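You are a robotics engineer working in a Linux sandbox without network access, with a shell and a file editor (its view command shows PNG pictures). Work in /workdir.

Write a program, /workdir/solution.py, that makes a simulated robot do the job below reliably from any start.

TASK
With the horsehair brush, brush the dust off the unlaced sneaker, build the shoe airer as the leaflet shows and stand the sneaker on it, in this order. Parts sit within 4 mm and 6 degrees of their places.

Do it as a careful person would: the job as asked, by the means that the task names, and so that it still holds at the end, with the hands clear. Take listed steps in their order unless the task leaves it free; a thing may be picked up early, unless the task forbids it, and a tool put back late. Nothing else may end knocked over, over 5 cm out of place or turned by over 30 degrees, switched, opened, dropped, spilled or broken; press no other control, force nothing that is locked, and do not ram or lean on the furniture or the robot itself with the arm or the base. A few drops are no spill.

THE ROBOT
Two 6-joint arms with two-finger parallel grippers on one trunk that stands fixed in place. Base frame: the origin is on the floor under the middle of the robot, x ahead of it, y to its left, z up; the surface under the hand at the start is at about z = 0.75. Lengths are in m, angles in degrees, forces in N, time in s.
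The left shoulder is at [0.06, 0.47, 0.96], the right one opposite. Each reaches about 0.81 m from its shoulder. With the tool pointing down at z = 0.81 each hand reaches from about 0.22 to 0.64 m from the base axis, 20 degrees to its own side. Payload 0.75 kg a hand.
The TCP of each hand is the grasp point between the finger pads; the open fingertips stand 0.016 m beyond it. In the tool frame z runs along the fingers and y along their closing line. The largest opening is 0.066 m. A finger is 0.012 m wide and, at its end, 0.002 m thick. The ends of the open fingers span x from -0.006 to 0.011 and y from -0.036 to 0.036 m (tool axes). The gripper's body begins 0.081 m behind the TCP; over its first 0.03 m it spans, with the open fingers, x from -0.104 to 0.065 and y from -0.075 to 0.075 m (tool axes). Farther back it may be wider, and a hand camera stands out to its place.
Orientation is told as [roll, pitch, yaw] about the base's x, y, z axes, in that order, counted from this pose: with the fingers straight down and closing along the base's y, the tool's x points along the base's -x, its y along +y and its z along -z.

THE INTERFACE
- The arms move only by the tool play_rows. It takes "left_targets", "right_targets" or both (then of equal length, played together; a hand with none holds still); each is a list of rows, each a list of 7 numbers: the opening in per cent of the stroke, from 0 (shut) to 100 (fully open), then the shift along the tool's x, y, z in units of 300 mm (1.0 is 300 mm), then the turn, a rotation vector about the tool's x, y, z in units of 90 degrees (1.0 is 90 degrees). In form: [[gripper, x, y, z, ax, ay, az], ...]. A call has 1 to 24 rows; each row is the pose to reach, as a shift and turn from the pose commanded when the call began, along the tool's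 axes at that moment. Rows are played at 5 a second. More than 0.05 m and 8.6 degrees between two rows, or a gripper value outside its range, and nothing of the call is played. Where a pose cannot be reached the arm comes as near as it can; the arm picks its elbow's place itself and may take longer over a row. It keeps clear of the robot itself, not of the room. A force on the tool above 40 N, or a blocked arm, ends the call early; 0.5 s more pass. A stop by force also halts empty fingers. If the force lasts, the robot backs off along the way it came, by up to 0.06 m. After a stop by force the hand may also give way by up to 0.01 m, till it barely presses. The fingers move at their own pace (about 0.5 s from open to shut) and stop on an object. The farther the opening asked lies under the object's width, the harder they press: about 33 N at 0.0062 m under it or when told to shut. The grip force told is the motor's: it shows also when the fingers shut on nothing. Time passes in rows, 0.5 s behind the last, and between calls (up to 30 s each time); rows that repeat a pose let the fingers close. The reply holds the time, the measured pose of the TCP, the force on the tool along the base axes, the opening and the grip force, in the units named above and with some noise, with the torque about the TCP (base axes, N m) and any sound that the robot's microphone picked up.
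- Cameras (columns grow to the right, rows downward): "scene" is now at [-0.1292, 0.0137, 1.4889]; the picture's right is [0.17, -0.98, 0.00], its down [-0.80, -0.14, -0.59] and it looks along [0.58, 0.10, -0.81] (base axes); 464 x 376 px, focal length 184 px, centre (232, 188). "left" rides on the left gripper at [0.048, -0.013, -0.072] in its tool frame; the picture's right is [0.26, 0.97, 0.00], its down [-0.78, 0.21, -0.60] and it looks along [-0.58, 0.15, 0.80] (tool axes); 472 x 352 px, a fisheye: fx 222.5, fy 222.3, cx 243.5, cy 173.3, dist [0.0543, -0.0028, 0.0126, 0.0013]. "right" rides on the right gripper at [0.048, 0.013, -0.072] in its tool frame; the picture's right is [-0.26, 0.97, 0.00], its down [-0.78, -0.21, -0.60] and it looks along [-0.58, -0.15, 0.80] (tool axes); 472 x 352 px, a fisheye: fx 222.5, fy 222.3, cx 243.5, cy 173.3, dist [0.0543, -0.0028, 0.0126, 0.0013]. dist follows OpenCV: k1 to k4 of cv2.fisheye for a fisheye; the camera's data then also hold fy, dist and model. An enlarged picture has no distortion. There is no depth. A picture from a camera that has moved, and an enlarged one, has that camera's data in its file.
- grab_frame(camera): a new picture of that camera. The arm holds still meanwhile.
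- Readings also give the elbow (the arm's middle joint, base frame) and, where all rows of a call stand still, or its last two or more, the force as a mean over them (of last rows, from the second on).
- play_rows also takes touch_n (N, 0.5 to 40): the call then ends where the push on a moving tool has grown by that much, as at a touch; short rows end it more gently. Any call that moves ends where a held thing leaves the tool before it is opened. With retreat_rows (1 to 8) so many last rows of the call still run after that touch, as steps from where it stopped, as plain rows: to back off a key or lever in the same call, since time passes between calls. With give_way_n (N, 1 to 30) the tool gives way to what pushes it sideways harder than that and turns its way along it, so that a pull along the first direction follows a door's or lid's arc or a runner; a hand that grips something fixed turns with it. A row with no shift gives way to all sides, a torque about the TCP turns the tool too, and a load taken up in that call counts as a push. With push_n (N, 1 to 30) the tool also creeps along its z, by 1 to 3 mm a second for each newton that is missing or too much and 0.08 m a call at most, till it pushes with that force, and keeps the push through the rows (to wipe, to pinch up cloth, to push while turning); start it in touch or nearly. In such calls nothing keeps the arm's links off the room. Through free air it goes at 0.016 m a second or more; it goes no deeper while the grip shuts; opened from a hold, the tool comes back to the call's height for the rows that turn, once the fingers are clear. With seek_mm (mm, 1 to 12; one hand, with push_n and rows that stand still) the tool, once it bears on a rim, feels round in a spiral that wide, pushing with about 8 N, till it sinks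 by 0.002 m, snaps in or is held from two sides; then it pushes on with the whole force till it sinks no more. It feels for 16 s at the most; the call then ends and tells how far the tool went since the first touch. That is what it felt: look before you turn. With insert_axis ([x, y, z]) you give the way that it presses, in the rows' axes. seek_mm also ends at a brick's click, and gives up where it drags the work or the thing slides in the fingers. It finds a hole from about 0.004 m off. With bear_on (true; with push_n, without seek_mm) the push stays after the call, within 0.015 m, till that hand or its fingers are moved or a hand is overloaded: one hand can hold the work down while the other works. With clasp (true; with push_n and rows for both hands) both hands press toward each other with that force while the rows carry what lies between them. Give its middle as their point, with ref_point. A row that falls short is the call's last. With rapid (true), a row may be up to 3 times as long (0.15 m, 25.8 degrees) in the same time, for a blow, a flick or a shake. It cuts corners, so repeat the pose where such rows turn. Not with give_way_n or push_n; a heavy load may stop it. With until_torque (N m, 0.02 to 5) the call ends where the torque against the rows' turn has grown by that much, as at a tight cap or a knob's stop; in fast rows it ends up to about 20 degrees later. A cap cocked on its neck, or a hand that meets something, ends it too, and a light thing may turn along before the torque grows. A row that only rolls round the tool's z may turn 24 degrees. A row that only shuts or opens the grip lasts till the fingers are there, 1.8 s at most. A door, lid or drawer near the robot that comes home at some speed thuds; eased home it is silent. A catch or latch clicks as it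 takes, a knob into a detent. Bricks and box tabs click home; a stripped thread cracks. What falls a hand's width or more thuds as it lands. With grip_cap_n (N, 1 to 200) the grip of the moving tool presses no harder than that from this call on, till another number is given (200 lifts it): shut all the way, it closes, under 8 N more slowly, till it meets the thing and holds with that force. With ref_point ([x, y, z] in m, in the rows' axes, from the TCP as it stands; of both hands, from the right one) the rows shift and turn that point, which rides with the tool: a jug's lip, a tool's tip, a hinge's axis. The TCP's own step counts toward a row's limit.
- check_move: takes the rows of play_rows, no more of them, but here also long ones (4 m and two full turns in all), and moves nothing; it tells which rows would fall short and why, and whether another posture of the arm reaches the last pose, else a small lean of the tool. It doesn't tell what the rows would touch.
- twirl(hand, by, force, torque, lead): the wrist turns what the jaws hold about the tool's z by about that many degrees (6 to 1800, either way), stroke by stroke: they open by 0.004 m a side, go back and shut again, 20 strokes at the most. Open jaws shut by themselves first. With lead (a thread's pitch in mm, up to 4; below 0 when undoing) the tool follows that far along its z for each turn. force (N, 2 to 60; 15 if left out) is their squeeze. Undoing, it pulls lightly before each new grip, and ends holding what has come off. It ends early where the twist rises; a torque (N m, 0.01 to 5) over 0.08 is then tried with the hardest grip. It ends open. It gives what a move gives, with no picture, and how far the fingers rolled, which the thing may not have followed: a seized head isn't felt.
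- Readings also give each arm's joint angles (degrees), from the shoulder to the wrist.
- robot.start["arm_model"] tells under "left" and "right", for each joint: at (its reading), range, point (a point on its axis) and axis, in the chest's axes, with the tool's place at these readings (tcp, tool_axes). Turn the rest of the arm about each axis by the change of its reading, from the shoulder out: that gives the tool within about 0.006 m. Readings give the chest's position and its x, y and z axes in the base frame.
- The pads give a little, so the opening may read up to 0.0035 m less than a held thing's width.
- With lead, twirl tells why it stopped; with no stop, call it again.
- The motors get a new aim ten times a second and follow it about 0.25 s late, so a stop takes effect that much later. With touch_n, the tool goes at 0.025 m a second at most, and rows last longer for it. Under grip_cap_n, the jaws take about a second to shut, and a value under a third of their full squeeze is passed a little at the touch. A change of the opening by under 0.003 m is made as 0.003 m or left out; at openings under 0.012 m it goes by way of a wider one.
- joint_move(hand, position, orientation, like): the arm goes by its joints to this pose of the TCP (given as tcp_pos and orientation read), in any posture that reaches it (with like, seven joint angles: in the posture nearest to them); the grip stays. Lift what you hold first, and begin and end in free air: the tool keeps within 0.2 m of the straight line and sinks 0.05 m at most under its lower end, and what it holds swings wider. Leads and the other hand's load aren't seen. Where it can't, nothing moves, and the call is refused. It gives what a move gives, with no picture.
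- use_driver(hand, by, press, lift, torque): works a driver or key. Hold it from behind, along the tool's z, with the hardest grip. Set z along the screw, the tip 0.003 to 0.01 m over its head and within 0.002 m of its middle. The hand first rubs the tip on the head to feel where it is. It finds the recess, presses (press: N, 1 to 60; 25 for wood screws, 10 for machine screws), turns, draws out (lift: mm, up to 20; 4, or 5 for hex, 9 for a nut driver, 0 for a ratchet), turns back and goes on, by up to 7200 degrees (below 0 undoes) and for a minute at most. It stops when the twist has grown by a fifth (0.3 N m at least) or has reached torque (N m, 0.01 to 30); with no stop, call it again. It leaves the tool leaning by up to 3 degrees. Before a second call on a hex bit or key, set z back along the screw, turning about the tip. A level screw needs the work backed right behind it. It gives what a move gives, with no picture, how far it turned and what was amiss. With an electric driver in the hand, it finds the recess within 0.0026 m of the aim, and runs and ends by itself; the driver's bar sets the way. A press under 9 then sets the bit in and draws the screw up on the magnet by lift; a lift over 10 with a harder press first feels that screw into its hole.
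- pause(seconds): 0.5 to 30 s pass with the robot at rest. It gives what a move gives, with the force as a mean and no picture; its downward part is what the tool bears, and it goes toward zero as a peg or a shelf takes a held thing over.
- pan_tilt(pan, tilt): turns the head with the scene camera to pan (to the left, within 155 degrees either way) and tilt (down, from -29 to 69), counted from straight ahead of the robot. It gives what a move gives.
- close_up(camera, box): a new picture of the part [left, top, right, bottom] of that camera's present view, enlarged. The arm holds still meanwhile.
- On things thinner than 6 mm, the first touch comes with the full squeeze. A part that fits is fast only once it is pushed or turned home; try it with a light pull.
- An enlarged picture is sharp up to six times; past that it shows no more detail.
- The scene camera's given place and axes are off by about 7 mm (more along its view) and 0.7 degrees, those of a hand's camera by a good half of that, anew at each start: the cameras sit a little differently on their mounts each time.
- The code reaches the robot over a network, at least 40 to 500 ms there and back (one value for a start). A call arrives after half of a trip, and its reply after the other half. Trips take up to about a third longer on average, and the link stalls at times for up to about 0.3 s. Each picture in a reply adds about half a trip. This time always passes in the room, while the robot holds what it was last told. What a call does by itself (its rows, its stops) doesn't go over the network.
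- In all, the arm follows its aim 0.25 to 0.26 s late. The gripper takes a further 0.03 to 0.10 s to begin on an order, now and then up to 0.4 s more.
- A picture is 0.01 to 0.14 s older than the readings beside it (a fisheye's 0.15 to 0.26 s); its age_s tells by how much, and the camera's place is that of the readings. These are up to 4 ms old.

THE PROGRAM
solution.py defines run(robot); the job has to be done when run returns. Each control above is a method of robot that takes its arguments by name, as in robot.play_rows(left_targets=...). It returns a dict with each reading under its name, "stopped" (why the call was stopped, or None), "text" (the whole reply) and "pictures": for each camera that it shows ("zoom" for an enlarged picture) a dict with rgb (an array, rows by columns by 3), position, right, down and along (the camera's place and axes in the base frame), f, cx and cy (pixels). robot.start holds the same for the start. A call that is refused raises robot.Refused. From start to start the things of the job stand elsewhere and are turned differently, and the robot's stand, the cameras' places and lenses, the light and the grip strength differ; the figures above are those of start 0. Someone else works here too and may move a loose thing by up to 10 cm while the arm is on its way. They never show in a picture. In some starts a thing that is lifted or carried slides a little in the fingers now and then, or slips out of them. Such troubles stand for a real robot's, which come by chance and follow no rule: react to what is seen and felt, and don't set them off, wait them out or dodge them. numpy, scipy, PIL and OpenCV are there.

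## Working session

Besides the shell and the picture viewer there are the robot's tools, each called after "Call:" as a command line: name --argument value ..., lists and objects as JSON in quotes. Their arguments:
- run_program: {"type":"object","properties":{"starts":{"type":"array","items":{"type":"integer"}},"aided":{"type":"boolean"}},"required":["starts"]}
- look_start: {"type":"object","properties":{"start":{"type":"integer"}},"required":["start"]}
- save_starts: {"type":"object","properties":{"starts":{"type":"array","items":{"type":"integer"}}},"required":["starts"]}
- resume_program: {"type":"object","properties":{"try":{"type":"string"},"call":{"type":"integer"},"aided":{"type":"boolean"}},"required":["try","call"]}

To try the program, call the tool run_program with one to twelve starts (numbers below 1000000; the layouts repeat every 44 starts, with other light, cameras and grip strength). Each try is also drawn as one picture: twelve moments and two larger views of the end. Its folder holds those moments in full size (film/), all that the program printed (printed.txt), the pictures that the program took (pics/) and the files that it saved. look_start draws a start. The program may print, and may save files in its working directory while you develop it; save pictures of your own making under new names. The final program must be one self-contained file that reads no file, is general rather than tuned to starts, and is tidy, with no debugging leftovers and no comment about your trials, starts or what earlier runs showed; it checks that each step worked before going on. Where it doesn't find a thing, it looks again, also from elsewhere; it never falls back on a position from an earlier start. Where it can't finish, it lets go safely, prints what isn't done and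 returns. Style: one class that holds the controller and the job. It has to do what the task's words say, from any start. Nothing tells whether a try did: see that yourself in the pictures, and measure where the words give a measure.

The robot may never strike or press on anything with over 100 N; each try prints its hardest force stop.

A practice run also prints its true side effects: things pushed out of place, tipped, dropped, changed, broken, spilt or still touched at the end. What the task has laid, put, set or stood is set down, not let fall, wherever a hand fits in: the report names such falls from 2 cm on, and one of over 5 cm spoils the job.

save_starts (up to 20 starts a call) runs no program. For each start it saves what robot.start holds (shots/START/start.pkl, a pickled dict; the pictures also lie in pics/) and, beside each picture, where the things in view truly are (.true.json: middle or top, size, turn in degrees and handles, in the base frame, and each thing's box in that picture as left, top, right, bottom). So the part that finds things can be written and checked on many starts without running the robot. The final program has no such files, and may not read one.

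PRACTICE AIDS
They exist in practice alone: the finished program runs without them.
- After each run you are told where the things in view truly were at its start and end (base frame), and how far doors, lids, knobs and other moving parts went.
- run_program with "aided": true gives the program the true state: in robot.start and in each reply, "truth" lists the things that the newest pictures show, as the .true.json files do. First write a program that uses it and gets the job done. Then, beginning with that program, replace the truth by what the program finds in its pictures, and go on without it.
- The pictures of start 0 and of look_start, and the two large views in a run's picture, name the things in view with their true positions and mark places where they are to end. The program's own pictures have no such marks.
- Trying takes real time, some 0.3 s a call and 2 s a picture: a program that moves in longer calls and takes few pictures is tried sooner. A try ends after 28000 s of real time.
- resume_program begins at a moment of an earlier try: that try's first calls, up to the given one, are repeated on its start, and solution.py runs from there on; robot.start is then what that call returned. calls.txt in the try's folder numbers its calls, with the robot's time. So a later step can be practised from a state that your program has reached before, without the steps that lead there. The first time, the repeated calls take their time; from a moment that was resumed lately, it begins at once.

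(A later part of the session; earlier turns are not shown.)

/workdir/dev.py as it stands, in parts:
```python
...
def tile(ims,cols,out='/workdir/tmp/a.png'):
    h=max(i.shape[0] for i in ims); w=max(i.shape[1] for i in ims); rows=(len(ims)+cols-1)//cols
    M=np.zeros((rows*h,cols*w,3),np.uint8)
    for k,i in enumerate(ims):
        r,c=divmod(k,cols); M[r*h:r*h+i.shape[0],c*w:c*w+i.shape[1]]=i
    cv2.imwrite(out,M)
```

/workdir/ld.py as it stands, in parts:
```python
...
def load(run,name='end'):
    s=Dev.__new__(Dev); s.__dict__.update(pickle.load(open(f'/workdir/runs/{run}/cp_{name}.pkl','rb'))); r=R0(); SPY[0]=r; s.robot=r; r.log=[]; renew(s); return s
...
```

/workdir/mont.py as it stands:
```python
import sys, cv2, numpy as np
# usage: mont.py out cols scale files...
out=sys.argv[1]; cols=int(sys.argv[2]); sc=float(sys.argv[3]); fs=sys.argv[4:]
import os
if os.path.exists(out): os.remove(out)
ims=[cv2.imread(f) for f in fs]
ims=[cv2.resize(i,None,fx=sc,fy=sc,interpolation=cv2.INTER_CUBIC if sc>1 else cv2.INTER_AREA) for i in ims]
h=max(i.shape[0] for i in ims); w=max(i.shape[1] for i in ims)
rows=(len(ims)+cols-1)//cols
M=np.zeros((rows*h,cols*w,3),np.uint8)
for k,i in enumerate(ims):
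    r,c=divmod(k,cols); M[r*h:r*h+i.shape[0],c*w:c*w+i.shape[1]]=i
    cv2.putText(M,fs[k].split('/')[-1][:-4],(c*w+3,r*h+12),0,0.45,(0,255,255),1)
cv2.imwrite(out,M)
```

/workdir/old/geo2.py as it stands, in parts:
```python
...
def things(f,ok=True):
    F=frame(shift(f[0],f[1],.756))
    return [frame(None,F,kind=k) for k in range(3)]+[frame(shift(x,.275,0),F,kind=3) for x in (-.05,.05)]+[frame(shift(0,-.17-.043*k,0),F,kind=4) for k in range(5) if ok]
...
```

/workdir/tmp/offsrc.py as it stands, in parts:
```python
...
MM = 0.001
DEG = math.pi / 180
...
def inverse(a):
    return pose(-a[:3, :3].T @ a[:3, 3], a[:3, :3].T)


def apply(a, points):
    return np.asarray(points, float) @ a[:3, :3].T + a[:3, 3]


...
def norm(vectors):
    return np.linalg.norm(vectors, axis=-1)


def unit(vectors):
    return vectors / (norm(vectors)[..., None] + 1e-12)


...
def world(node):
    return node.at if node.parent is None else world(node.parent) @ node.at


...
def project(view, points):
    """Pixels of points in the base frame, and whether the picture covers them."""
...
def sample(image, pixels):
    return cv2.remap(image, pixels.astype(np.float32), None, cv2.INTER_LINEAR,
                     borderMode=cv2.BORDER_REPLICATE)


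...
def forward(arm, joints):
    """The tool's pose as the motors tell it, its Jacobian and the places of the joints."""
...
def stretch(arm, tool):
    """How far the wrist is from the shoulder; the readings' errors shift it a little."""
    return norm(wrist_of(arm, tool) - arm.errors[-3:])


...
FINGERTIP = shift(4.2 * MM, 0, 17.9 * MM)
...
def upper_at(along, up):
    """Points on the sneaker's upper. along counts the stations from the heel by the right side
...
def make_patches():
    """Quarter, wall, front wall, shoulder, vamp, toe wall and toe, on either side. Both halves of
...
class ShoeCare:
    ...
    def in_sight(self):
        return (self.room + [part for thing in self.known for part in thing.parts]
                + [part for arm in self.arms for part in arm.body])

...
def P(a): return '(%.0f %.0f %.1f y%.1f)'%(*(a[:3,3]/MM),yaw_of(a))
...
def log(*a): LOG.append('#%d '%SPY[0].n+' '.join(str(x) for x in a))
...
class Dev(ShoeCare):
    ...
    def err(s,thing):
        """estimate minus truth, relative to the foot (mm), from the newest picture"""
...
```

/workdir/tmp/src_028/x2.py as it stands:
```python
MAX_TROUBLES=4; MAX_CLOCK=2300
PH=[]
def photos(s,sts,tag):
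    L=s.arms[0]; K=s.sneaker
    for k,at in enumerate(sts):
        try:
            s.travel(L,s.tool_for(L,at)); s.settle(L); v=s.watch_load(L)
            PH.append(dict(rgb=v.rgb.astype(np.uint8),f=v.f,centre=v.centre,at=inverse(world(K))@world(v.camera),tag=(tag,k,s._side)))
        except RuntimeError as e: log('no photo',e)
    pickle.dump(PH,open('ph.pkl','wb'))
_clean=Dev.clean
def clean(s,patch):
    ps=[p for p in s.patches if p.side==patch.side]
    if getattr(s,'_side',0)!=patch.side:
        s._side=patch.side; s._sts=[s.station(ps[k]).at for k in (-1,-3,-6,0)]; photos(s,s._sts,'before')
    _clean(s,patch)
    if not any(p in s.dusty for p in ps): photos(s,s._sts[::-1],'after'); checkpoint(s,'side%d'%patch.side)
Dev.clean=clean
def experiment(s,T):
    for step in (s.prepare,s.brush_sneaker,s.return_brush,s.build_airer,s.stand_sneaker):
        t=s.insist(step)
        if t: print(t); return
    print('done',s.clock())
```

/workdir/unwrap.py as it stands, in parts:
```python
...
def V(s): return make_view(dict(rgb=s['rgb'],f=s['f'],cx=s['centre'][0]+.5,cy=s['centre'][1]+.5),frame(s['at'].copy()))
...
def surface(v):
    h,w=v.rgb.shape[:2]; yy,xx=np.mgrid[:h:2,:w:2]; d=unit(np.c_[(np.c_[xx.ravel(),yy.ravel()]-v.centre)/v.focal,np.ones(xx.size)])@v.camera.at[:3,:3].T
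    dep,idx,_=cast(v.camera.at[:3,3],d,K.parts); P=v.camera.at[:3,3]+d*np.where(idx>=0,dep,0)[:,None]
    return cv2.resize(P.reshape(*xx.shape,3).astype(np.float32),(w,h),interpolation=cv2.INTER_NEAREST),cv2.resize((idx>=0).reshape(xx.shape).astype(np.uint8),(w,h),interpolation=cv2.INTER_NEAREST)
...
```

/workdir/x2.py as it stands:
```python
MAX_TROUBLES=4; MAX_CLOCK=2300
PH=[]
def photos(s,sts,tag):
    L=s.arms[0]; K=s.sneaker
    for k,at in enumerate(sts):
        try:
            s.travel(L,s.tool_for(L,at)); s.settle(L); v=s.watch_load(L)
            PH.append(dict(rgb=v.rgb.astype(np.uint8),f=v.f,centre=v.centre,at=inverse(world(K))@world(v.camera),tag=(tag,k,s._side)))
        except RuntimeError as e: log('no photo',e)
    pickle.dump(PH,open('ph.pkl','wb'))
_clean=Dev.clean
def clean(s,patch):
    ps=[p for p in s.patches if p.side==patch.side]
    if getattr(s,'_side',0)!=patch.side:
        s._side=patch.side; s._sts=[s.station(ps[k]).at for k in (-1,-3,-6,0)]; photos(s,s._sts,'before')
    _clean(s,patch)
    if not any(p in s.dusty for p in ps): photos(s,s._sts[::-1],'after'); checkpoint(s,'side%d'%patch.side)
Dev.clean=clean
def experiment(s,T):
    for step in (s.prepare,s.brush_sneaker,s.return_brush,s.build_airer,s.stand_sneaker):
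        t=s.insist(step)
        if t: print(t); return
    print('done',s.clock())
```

View /workdir/tmp/b.png

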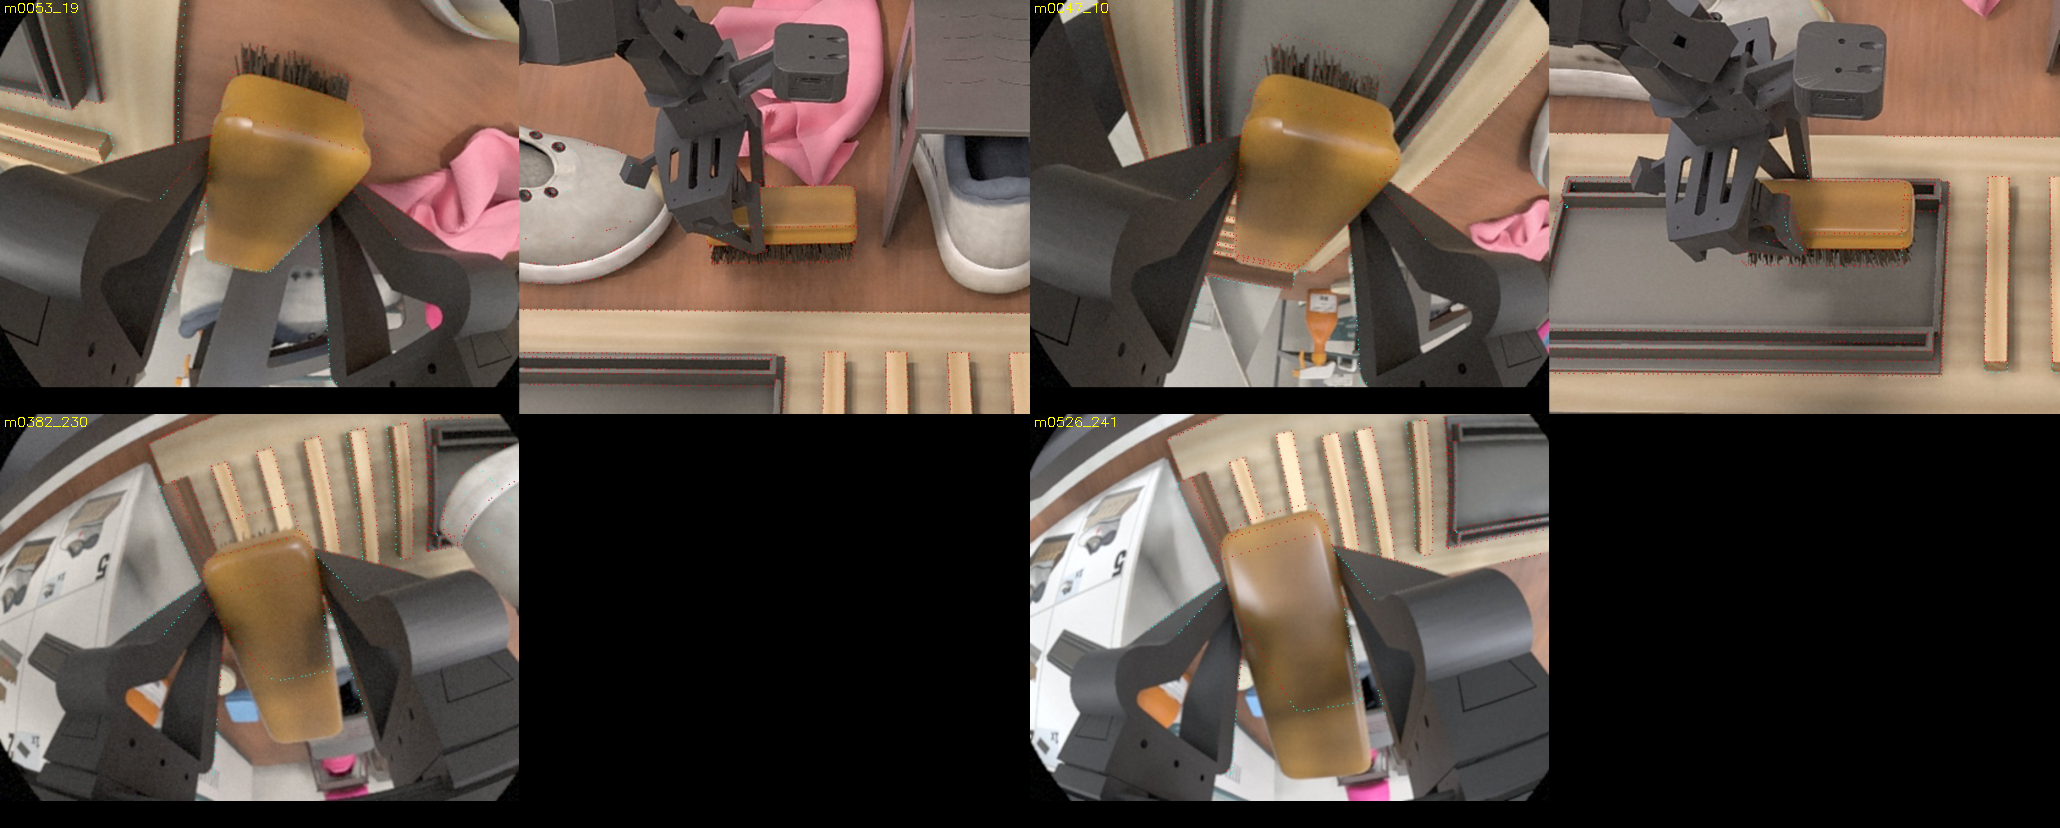

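```bash
cd /workdir; cat > tmp/t.py <<'E'
from ld import *
ps=make_patches()
for run in sys.argv[1:]:
    HV=pickle.load(open(f'/workdir/runs/{run}/hv.pkl','rb')); R=[e for e in HV if e['kind']=='rub']
    print(run)
    for e in R[::5]+R[-1:]:
        B=e['hold']@e['g']; T=inverse(B); end=np.sign(T[0,3]); tip=apply(T,apply(FINGERTIP,[0,0,0]))
        print(e['patch'],'tip in brush',(tip/MM).round(1),'tool z in brush',T[:3,2].round(2),'far end in tool',(apply(B,[-end*.05,0,.03])/MM).round())
E
./py tmp/t.py 028_start133 028_start179 028_start187 028_start193; G="m brush" W=130 ./ev 028_start179 270 350
```

```text
028_start133
0 tip in brush [29.1  0.  16.7] tool z in brush [ 0.34 -0.   -0.94] far end in tool [ 74.  -0. -21.]
1 tip in brush [27.8 -0.1 16.4] tool z in brush [ 0.34 -0.   -0.94] far end in tool [ 73.  -0. -21.]
3 tip in brush [28.5 -0.2 16.8] tool z in brush [ 0.34 -0.   -0.94] far end in tool [ 73.   0. -21.]
6 tip in brush [28.9 -0.2 17.3] tool z in brush [ 0.35  0.   -0.94] far end in tool [ 74.   1. -22.]
8 tip in brush [29.2 -0.2 17.4] tool z in brush [ 0.36  0.01 -0.93] far end in tool [ 74.   0. -22.]
10 tip in brush [30.  -0.2 17.7] tool z in brush [ 0.4   0.01 -0.92] far end in tool [ 72.   0. -26.]
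12 tip in brush [29.1 -0.2 17.8] tool z in brush [ 0.42  0.01 -0.91] far end in tool [ 71.   0. -26.]
15 tip in brush [29.6 -0.  17.9] tool z in brush [ 0.48  0.01 -0.88] far end in tool [ 68.   0. -31.]
15 tip in brush [28.9  0.  17.8] tool z in brush [ 0.48  0.01 -0.88] far end in tool [ 67.   0. -31.]
028_start179
0 tip in brush [33.2 -0.2 17.7] tool z in brush [-0.05 -0.   -1.  ] far end in tool [-79.  -0.  10.]
2 tip in brush [32.7 -0.3 18.7] tool z in brush [-0.1  -0.01 -0.99] far end in tool [-79.   0.  15.]
4 tip in brush [32.5 -0.5 18.3] tool z in brush [-0.08 -0.02 -1.  ] far end in tool [-79.   0.  13.]
6 tip in brush [32.1 -0.5 18.4] tool z in brush [-0.18 -0.02 -0.98] far end in tool [-79.  -0.  21.]
7 tip in brush [32.9  0.  17.6] tool z in brush [-0.63  0.   -0.78] far end in tool [-68.  -1.  61.]
9 tip in brush [31.5 -0.1 18.7] tool z in brush [-0.04 -0.   -1.  ] far end in tool [-78.   0.  10.]
9 tip in brush [31.5 -0.1 18.7] tool z in brush [-0.04 -0.   -1.  ] far end in tool [-78.   0.  10.]
028_start187
0 tip in brush [33.2 -0.3 18.5] tool z in brush [-0.33 -0.   -0.95] far end in tool [-78.  -1.  34.]
2 tip in brush [32.5 -0.4 18.5] tool z in brush [-0.34 -0.01 -0.94] far end in tool [-77.  -1.  35.]
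10 tip in brush [32.8 -0.4 17.3] tool z in brush [-0.36 -0.   -0.93] far end in tool [-78.  -0.  36.]
11 tip in brush [33.1 -0.6 17.8] tool z in brush [-0.35 -0.01 -0.94] far end in tool [-78.   0.  35.]
028_start193
0 tip in brush [32.9 -0.2 19.7] tool z in brush [-0.33 -0.   -0.94] far end in tool [-77.   0.  36.]
2 tip in brush [32.2 -0.4 20.5] tool z in brush [-0.42 -0.01 -0.91] far end in tool [-74.  -1.  44.]
4 tip in brush [32.9 -0.3 21.9] tool z in brush [-0.58 -0.   -0.82] far end in tool [-68.  -1.  59.]
6 tip in brush [32.4 -0.4 22.7] tool z in brush [-0.63 -0.01 -0.77] far end in tool [-64.  -0.  65.]
8 tip in brush [37.6 -0.1 24.7] tool z in brush [-0.67 -0.01 -0.74] far end in tool [-64.   0.  73.]
8 tip in brush [37.6 -0.1 24.7] tool z in brush [-0.67 -0.01 -0.74] far end in tool [-64.   0.  73.]
#275 m brush BAD 42/91 s0.42 (317 -323 884.7 y-180.0) TRUE(7 -309 902 y180 t16) err(1.2 -0.7 3.1) tool[0 0 0 0 0 0] [0 0 0 0 0 0] 
#275 m brush OK 57/91 s0.65 (314 -323 881.2 y180.0) TRUE(7 -309 902 y180 t16) err(0.4 -0.8 -0.7) tool[0.1 0.1 -0.7 -0.1 0.1 0] [-0
#281 m brush OK 56/90 s0.59 (315 -321 883.4 y-179.7) TRUE(7 -308 904 y-180 t16) err(1.1 0.1 -0.5) tool[-0.1 -0.1 -0.6 -0.1 0.1 0] 
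#287 m brush BAD 39/88 s0.43 (315 -321 882.4 y-179.8) TRUE(4 -307 896 y-180 t29) err(3.6 -0.8 6.5) tool[0 0 0 0 0 0] [0 0 0 0 0 0]
#287 m brush BAD 45/89 s0.54 (315 -321 882.4 y-179.8) TRUE(4 -307 896 y-180 t29) err(3.6 -0.8 6.5) tool[0 0 0 0 0 0] [0 0 0 0 0 0]
#287 m brush BAD 46/88 s0.47 (298 -321 877.6 y-179.7) TRUE(4 -307 896 y-180 t29) err(-6.4 -0.8 -1.3) tool[0 0 0 0 0 0] [0 0 0 0 0 
#287 m brush BAD 32/83 s0.43 (329 -321 892.5 y-179.9) TRUE(4 -307 896 y-180 t29) err(10.2 -0.9 17.2) tool[0 0 0 0 0 0] [0 0 0 0 0 
#287 m brush BAD 35/79 s0.42 (281 -321 878.7 y-179.5) TRUE(4 -307 896 y-180 t29) err(-18.4 -0.8 -5.3) tool[0 0 0 0 0 0] [0 0 0 0 0
#287 m brush BAD 20/49 s0.67 (338 -321 906.7 y179.9) TRUE(4 -307 896 y-180 t29) err(12.8 -0.9 29.5) tool[0 0 0 0 0 0] [0 0 0 0 0 0
#287 m brush OK 39/88 s0.43 (314 -321 881.4 y180.0) TRUE(4 -307 896 y-180 t29) err(4.5 -1.2 5.0) tool[0 -0.1 -0.4 0 0 0] [-2.6 -0.
#293 m brush BAD 24/88 s0.25 (314 -322 881.9 y-179.8) TRUE(-2 -308 891 y-179 t46) err(10.8 -1.2 10.5) tool[0 0 0 0 0 0] [0 0 0 0 0
#293 m brush BAD 38/86 s0.48 (314 -322 881.9 y-179.8) TRUE(-2 -308 891 y-179 t46) err(10.8 -1.2 10.5) tool[0 0 0 0 0 0] [0 0 0 0 0
#293 m brush OK 38/64 s0.68 (303 -321 874.1 y179.8) TRUE(-2 -308 891 y-179 t46) err(5.1 -0.7 -0.7) tool[-0.8 -0.2 -0.6 -0.1 -0.1 0
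#309 m brush OK 39/64 s0.78 (300 -328 868.5 y178.6) TRUE(-5 -315 884 y180 t48) err(5.7 -0.4 0.3) tool[-0.5 -0.2 -0.2 -0.1 0.1 0] [
#322 m brush OK 37/60 s0.71 (299 -325 869.9 y179.5) TRUE(-7 -311 884 y-180 t52) err(7.6 -0.7 1.2) tool[-0.1 0.2 0.1 -0.1 0 0] [-0.
#331 m brush BAD 33/59 s0.58 (305 -319 873.6 y-179.6) TRUE(-1 -306 887 y-179 t51) err(7.4 -0.3 2.2) tool[0 0 0 0 0 0] [0 0 0 0 0 0
#331 m brush OK 44/63 s0.68 (301 -319 869.9 y-179.6) TRUE(-1 -306 887 y-179 t51) err(4.4 -0.6 -2.8) tool[-0.1 0.2 -0.5 -0.1 -0.1 0
#337 m brush OK 46/69 s0.68 (300 -322 872.6 y-179.7) TRUE(-4 -308 889 y-179 t54) err(6.8 -1.1 -2.4) tool[0.3 -0.1 0 0 0 -0.1] [-1 
#343 m brush OK 47/70 s0.68 (299 -321 871.4 y-179.3) TRUE(-5 -308 888 y-179 t55) err(7.3 -0.3 -2.8) tool[0.6 0.4 0.1 0 0 0] [-0.1 
#349 m brush OK 43/70 s0.60 (299 -323 869.1 y-179.7) TRUE(-4 -309 886 y-179 t55) err(6.6 -1.1 -3.1) tool[-0.4 -0.5 -0.9 -0.1 0 0] 
```

```bash
cd /workdir; cat > tmp/cells.py <<'E'
from unwrap import *
U,Vv=np.meshgrid(np.linspace(-1.5,24.5,1820),np.linspace(3,-0.0,300))
X=upper_at(U,Vv); N=unit(np.cross(upper_at(U+.3,Vv)-upper_at(U-.3,Vv),upper_at(U,np.minimum(Vv+.1,3))-upper_at(U,np.maximum(Vv-.1,0))))
dis=cv2.DISOpticalFlow_create(2); dis.setFinestScale(0); dis.setPatchSize(24)
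def change(a,b):
    va,vb=V(a),V(b); P,m=surface(va); ga,gb=[np.log(cv2.GaussianBlur(x.rgb,(0,0),1.3)+5) for x in (va,vb)]
    pts=P[m>0][::50]; A=cv2.estimateAffine2D(project(va,pts)[0].astype(np.float32),project(vb,pts)[0].astype(np.float32))[0]
    H=np.vstack([A,[0,0,1]]).astype(np.float32)
    try: H=cv2.findTransformECC(va.rgb.mean(2),vb.rgb.mean(2),H,cv2.MOTION_HOMOGRAPHY,(3,50,1e-5),cv2.erode(surface(vb)[1],np.ones((3,3))),3)[1]
    except cv2.error: pass
    gb=cv2.warpPerspective(gb,H,m.shape[::-1],flags=cv2.INTER_LINEAR|cv2.WARP_INVERSE_MAP); D=gb-ga; D=D[...,2]-D[...,0]
    px=project(va,X)[0]; eye=unit(va.camera.at[:3,3]-X); face=(eye*N).sum(2)
    seen=(norm(sample(P,px)-X)<.008)&(sample(np.minimum(va.rgb.mean(2),np.exp(gb).mean(2)),px)>80)&(face>.35)
    return sample(D,px),seen
out=[]
for run in sys.argv[1:]:
    HV=pickle.load(open(f'/workdir/runs/{run}/hv.pkl','rb'))
    for i,e in enumerate(HV):
        if e['kind']=='rub' and 'hold2' in e and i+1<len(HV) and HV[i+1]['kind']=='hue':
            D,seen=change(HV[i-1],HV[i+1]); out.append((run,e['patch'],e['depth'],D.astype(np.float16),seen))
pickle.dump(out,open('/workdir/tmp/cells.pkl','wb'))
E
./py tmp/cells.py 028_start133 028_start179 028_start187 028_start193; cat > tmp/cells2.py <<'E'
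from unwrap import *
out=pickle.load(open('/workdir/tmp/cells.pkl','rb')); rows=[]
rng=np.random.default_rng(1)
for run in sorted({o[0] for o in out}):
    im=np.zeros((300,1820,3),np.float32)
    for r,p,d,D,seen in out:
        if r!=run: continue
        D=cv2.GaussianBlur(D.astype(np.float32),(0,0),2); w=np.clip((D-.005)/.015,0,1)*seen
        c=cv2.cvtColor(np.uint8([[[rng.integers(180),255,255]]]),cv2.COLOR_HSV2BGR)[0,0]
        im+=w[...,None]*c*.8
    im=np.clip(im,0,255).astype(np.uint8)
    for u in range(-1,25): x=int((u+1.5)*70); im[::4,x]=255; cv2.putText(im,str(u),(x+2,12),0,.4,(255,255,255),1)
    im[[100,200],::4]=255; rows.append(im[::1])
tile(rows,1)
E
./py tmp/cells2.py
```

```text
(no output)
```

View /workdir/tmp/a.png

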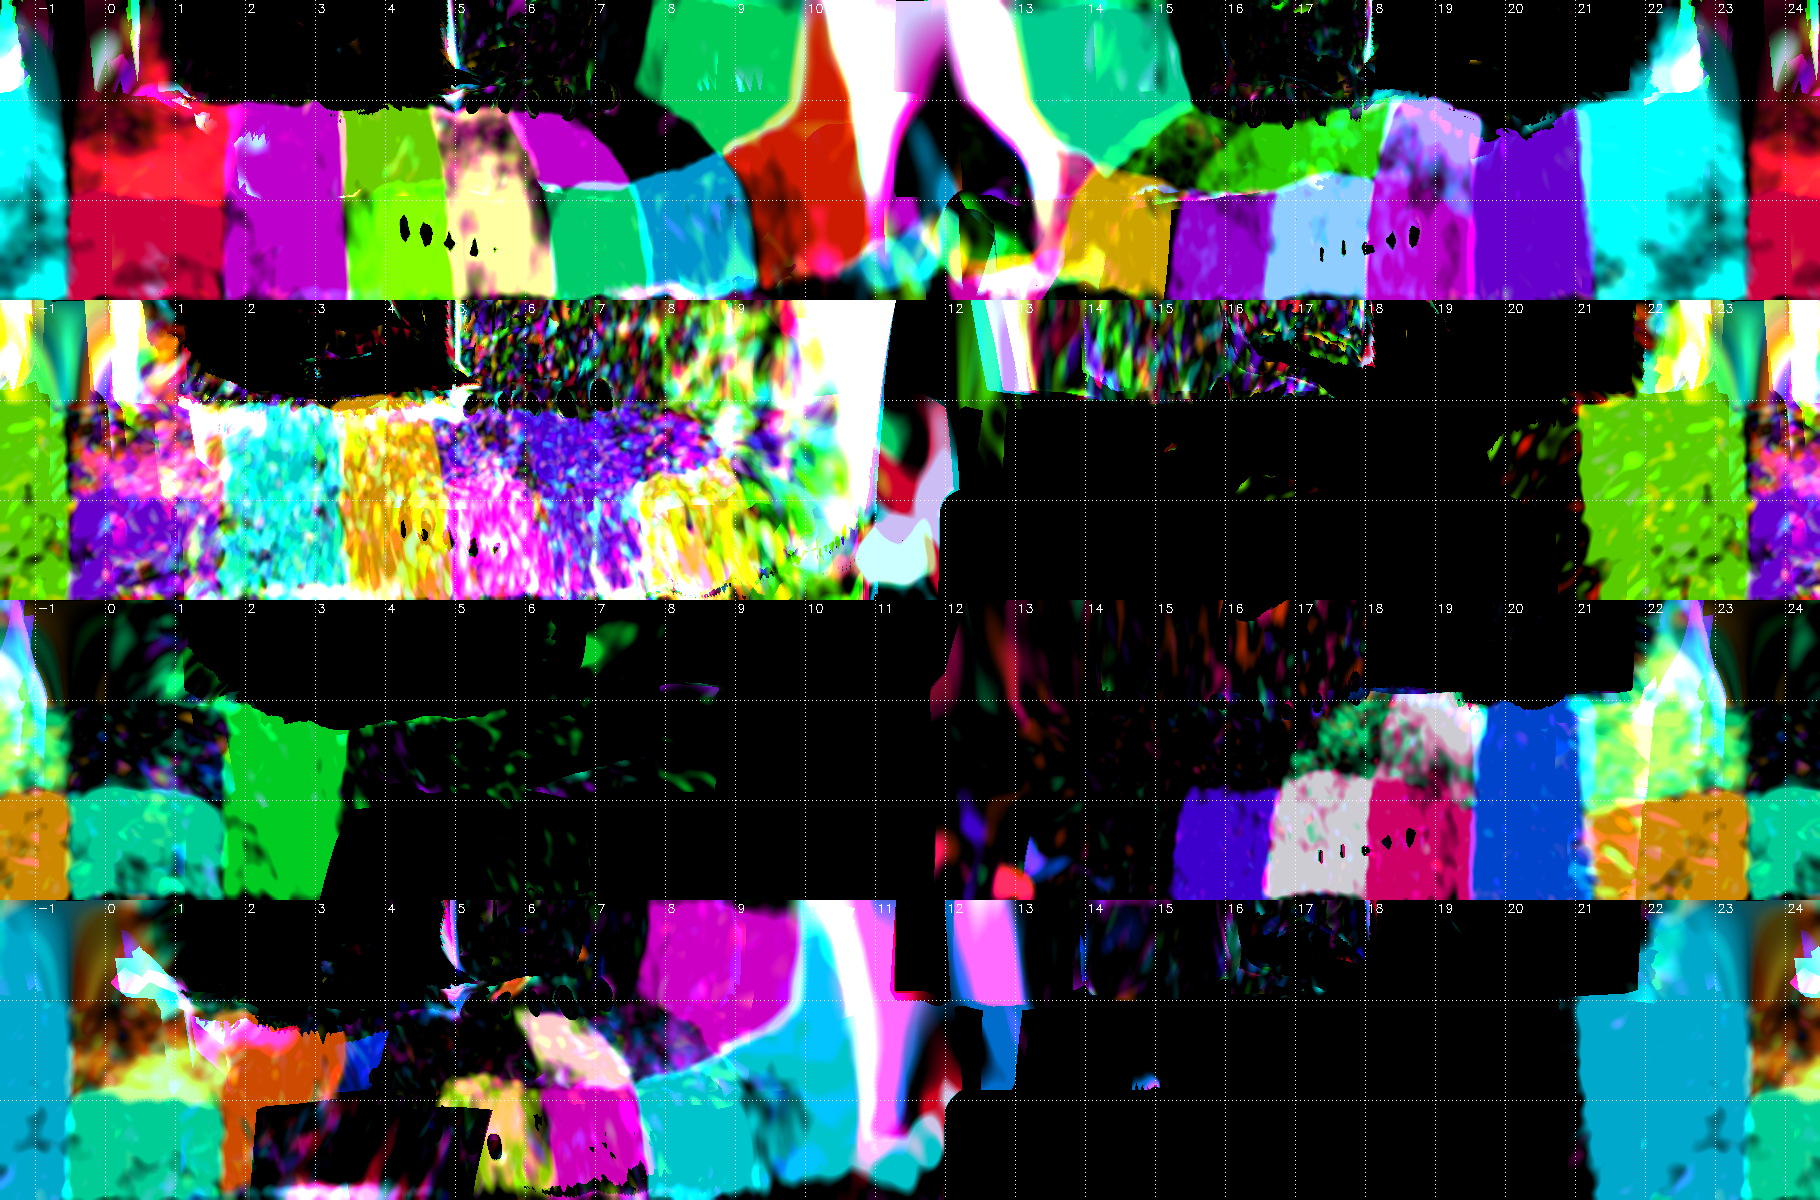

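```bash
cd /workdir; G="m sneaker|off place|PUT" W=190 ./ev 028_start179 348 384; python3 mont.py tmp/b.png 3 0.6 runs/028_start179/m0350_*.jpg $(ls runs/028_start179/m036[4-9]_*.jpg runs/028_start179/m037[0-2]_*.jpg| head -5)
```

```text
#350 m sneaker OK 192/380 s0.41 (346 -49 823.8 y-114.3) TRUE(44 -25 883 y-115 t12) err(-1.9 -0.1 1.7) tool[-0.1 -0.1 -0.2 0 0 0] [-0.1 0 -0.5 0.2 -0.3 -0.5] 0.4s
#354 m sneaker OK 91/137 s0.63 (345 14 823.6 y19.0) TRUE(45 31 886 y19 t12) err(-0.2 -0.1 -1.1) tool[-0.5 0.7 -1 0 -0.1 0.1] [-0.1 0.1 0.8 2.7 -1.1 -2.5] 0.4s
#357 m sneaker OK 201/337 s0.50 (273 -56 836.2 y-70.2) TRUE(-6 -31 888 y-70 t31) err(-2.7 -1.1 1.7) tool[1 0.1 0.6 0 0.1 0] [-0.6 0 -0.3 1.1 -1.2 -0.2] 0.4s
#360 m sneaker OK 244/398 s0.60 (345 -50 796.9 y-96.1) TRUE(33 -37 860 y-97 t1) err(-0.6 -0.3 -0.5) tool[0.1 -0.3 0.4 0 0 0] [0.7 0 -0.3 -1.5 0.9 -0.2] 0.4s
#363 m sneaker OK 194/372 s0.42 (343 -53 830.5 y-112.9) TRUE(44 -27 890 y-113 t16) err(-1.9 -0.5 0.5) tool[-0.4 -0.1 -0.3 0 0 0] [-0.2 0 -0.9 -0.3 -0.4 0.1] 0.3s
#363 PUT sneaker left (220 220 -6.0 y-75.0)
#365 m sneaker OK 202/317 s0.64 (530 210 785.7 y-74.6) TRUE(219 224 847 y-75 t2) err(-2.0 0.3 1.2) tool[0.5 0 0.8 0.1 0 0] [0.1 0 -0.7 -0.8 0 0.3] 0.2s
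#365 off place [-2.2 -1.5 35.7 0.1 -0.1 0.2] F [2 -1 0]
#367 m sneaker OK 216/325 s0.68 (533 205 761.1 y-74.5) TRUE(223 220 822 y-75 t2) err(-2.3 -0.7 1.6) tool[-0.1 -0.2 0.1 0 0 0] [-0.1 0 -0.3 0 0.1 0.1] 0.2s
#367 off place [3.4 0.9 11.1 0.2 0.1 0.3] F [-6 2 0]
#369 m sneaker OK 213/326 s0.66 (534 206 756.7 y-73.7) TRUE(224 221 818 y-74 t3) err(-2.2 -0.0 1.2) tool[-0.3 0 0.3 0 0 0] [0.1 0 -0.2 0 0 0] 0.2s
#369 off place [3.1 2 6.7 -0.2 -0.9 1] F [-2 2 14]
#371 m sneaker OK 205/320 s0.66 (529 208 772.9 y-75.0) TRUE(220 223 833 y-76 t3) err(-2.4 -0.9 2.4) tool[-0.3 0.1 0.2 0 0 0] [-0.1 0 0.2 0.4 0 -0.1] 0.2s
#371 off place [-0.3 -2.7 22.9 -1 0.2 -0.2] F [2 -1 -8]
#373 m sneaker OK 207/321 s0.63 (532 208 767.1 y-74.8) TRUE(223 223 826 y-75 t1) err(-3.6 -1.0 3.6) tool[-0.3 -0.1 0 0 0 0] [-0.2 0 -0.5 -0.1 0 0.1] 0.3s
#373 off place [0.7 0.5 17.1 0.4 -0.2 0] F [0 1 1]
#375 m sneaker OK 216/324 s0.66 (535 208 757.5 y-73.5) TRUE(225 223 817 y-74 t2) err(-2.7 -0.1 3.0) tool[0.1 -0.2 0.2 0.1 0 0] [0 0 -0.5 -0.1 0.1 0] 0.2s
#375 off place [1.5 3.5 7.5 0.3 -1 1.3] F [-10 4 20]
#377 m sneaker OK 202/318 s0.64 (532 210 771.3 y-74.8) TRUE(223 225 831 y-75 t2) err(-3.3 -0.5 2.8) tool[-0.3 -0.3 -0.3 0.1 0 0] [-0.1 0 0 0.5 -0.2 0] 0.2s
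#377 off place [-2 0.7 21.3 -0.3 0.1 0] F [3 0 -8]
#379 m sneaker OK 212/325 s0.65 (534 204 766.2 y-74.8) TRUE(224 220 825 y-75 t1) err(-3.2 -1.4 3.7) tool[-0.1 0 -0.1 0 0 0] [-0.2 0 -0.4 0 -0.1 0] 0.2s
#379 off place [4.2 1 16.2 0.5 -0.1 0] F [1 0 1]
#381 m sneaker OK 213/325 s0.67 (534 206 757.7 y-74.1) TRUE(225 222 817 y-75 t2) err(-3.9 -1.4 3.2) tool[-0.2 -0.2 -0.1 0 0 0] [-0.2 0 -0.3 -0.1 0.1 0] 0.2s
#381 off place [3 1.5 7.7 0.1 -0.7 0.7] F [-10 3 13]
#383 m sneaker OK 206/319 s0.64 (532 208 772.7 y-75.1) TRUE(224 223 832 y-76 t2) err(-4.1 -0.4 3.2) tool[-0.1 -0.1 0.2 0 0 0] [0.1 0 -0.2 -0.3 0 0.3] 0.3s
#383 off place [-0.1 0.4 22.7 -0.3 0.1 -0.3] F [1 -1 -8]
```

View /workdir/tmp/b.png

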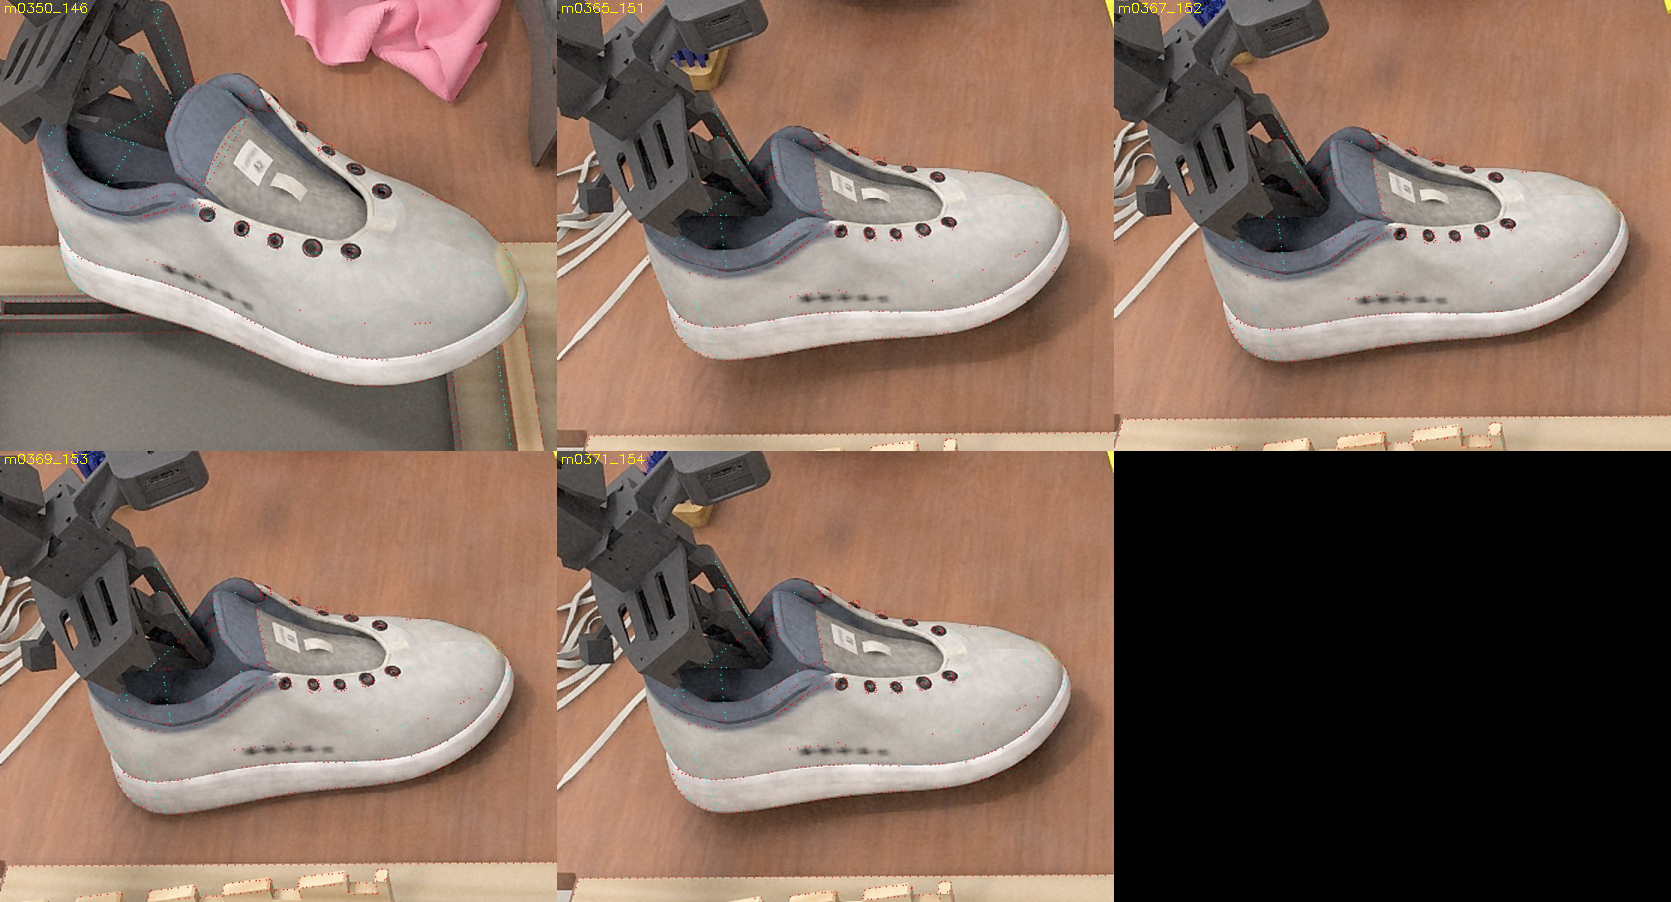

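```bash
cd /workdir; cat > tmp/pre_m.py <<'E'
HV=[]
_m=Dev.measure
def measure(s,views,things,loose,arm=None,*a,**k):
    ok=_m(s,views,things,loose,arm,*a,**k); t=things[0]
    if t.name in('brush','sneaker') and (ok or not HV or HV[-1]['n']!=s.robot.n):
        if HV and HV[-1]['n']==s.robot.n and HV[-1]['name']==t.name: HV.pop()
        HV.append(dict(n=s.robot.n,name=t.name,ok=ok,at=world(t),held=[a.name for a in s.arms if a.held is t],err=s.err(t),
            tool=arm.tool.at.copy() if arm else None,
            views=[dict(rgb=v.rgb.astype(np.uint8),f=v.f,fy=v.focal[1],dist=v.dist,cx=v.centre[0]+.5,cy=v.centre[1]+.5,cam=world(v.camera)) for v in views],
            others=[(world(p),p.shape) for p in s.in_sight() if p not in t.parts]))
    return ok
Dev.measure=measure
cv2.imwrite=lambda *a:0
draw=lambda *a:np.zeros((2,2,3))
checkpoint=lambda *a:0
E
cat > tmp/rpm.sh <<'E'
#!/bin/bash
cd /workdir; SRC=/workdir/tmp/src_${2:-028} N=1 PRE="$(cat tmp/pre_m.py)" ./py replay.py $1 tmp/src_${2:-028}/x2.py "pickle.dump(HV,open('/workdir/runs/$1/mv.pkl','wb')); print(len(HV))" 2>&1 | tail -2 | cut -c1-200
E
chmod +x tmp/rpm.sh; ((tmp/rpm.sh 028_start133; tmp/rpm.sh 028_start187) > tmp/r0.txt 2>&1 &) ; sleep 3; ((tmp/rpm.sh 028_start179; tmp/rpm.sh 028_start193) > tmp/r1.txt 2>&1 &) ; cat > tmp/t.py <<'E'
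from ld import *
s=load('028_start179','t1'); R=s.arms[1]; L=s.arms[0]
print('joints',R.joints/DEG,'stretch',stretch(R,R.tool.at))
for e in (2,5,10,15,20,25,30):
    q=R.home.copy(); q[2]=e*DEG; t,J,p=forward(R,q); print(e,norm(p[4]-p[1]))
print(R.points)
s=load('028_start187','t2'); R=s.arms[1]; L=s.arms[0]; print(P(world(s.sneaker)),P(world(s.foot)))
E
./py tmp/t.py; G="m sneaker|PICK" ./ev 028_start179 440 480
```

```text
joints [  90.48   44.58   63.75  -41.53   96.35 -164.16] stretch 0.5442948123656535
2 0.6039846407408884
5 0.6050514348170579
10 0.6059077841414061
15 0.6056108594914347
20 0.6041612262361753
25 0.6015616446013706
30 0.5978170644314639
[[ 0.06 -0.47  0.91]
 [ 0.06 -0.47  0.96]
 [ 0.15 -0.43  1.25]
 [ 0.33 -0.35  1.26]
 [ 0.42 -0.31  1.26]
 [ 0.42 -0.31  1.16]]
(340 142 815.4 y-7.8) (311 179 756.0 y-0.3)
#441 m sneaker OK 225/371 s0.58 (533 120 750.2 y-81.4) TRUE(219 133 814 y-82 t0) err(1.2 0.2 -1.3) sneaker[0.1 0 0 0 0 0] 0.2s
#442 PICK brush right cost 1.2 grasp [28 0 36 0 0 180] lean 0 t=1214
#452 m sneaker OK 227/371 s0.59 (533 120 750.2 y-81.4) TRUE(219 133 814 y-82 t0) err(1.2 0.3 -1.3) sneaker[0 0 0 0 0 0] 0.2s
#452 PICK sneaker left cost 15.2 grasp [-65 -35 79 -9 -9 -8] lean 0 t=1240
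#454 m sneaker BAD 36/344 s0.06 (533 120 750.2 y-81.4) TRUE(259 193 814 y-78 t0) err(-38.8 -59.7 -1.3) tool[0 0 0 0 0 0] sneaker[0 0 0 0 0 0] 0.2s
#479 m sneaker BAD 39/368 s0.05 (533 120 750.2 y-81.4) TRUE(259 193 814 y-78 t0) err(-38.8 -59.7 -1.3) sneaker[0 0 0 0 0 0] 0.2s
#479 m sneaker BAD 49/372 s0.12 (533 120 750.2 y-81.4) TRUE(259 193 814 y-78 t0) err(-38.8 -59.7 -1.3) sneaker[0 0 0 0 0 0] 0.3s
```

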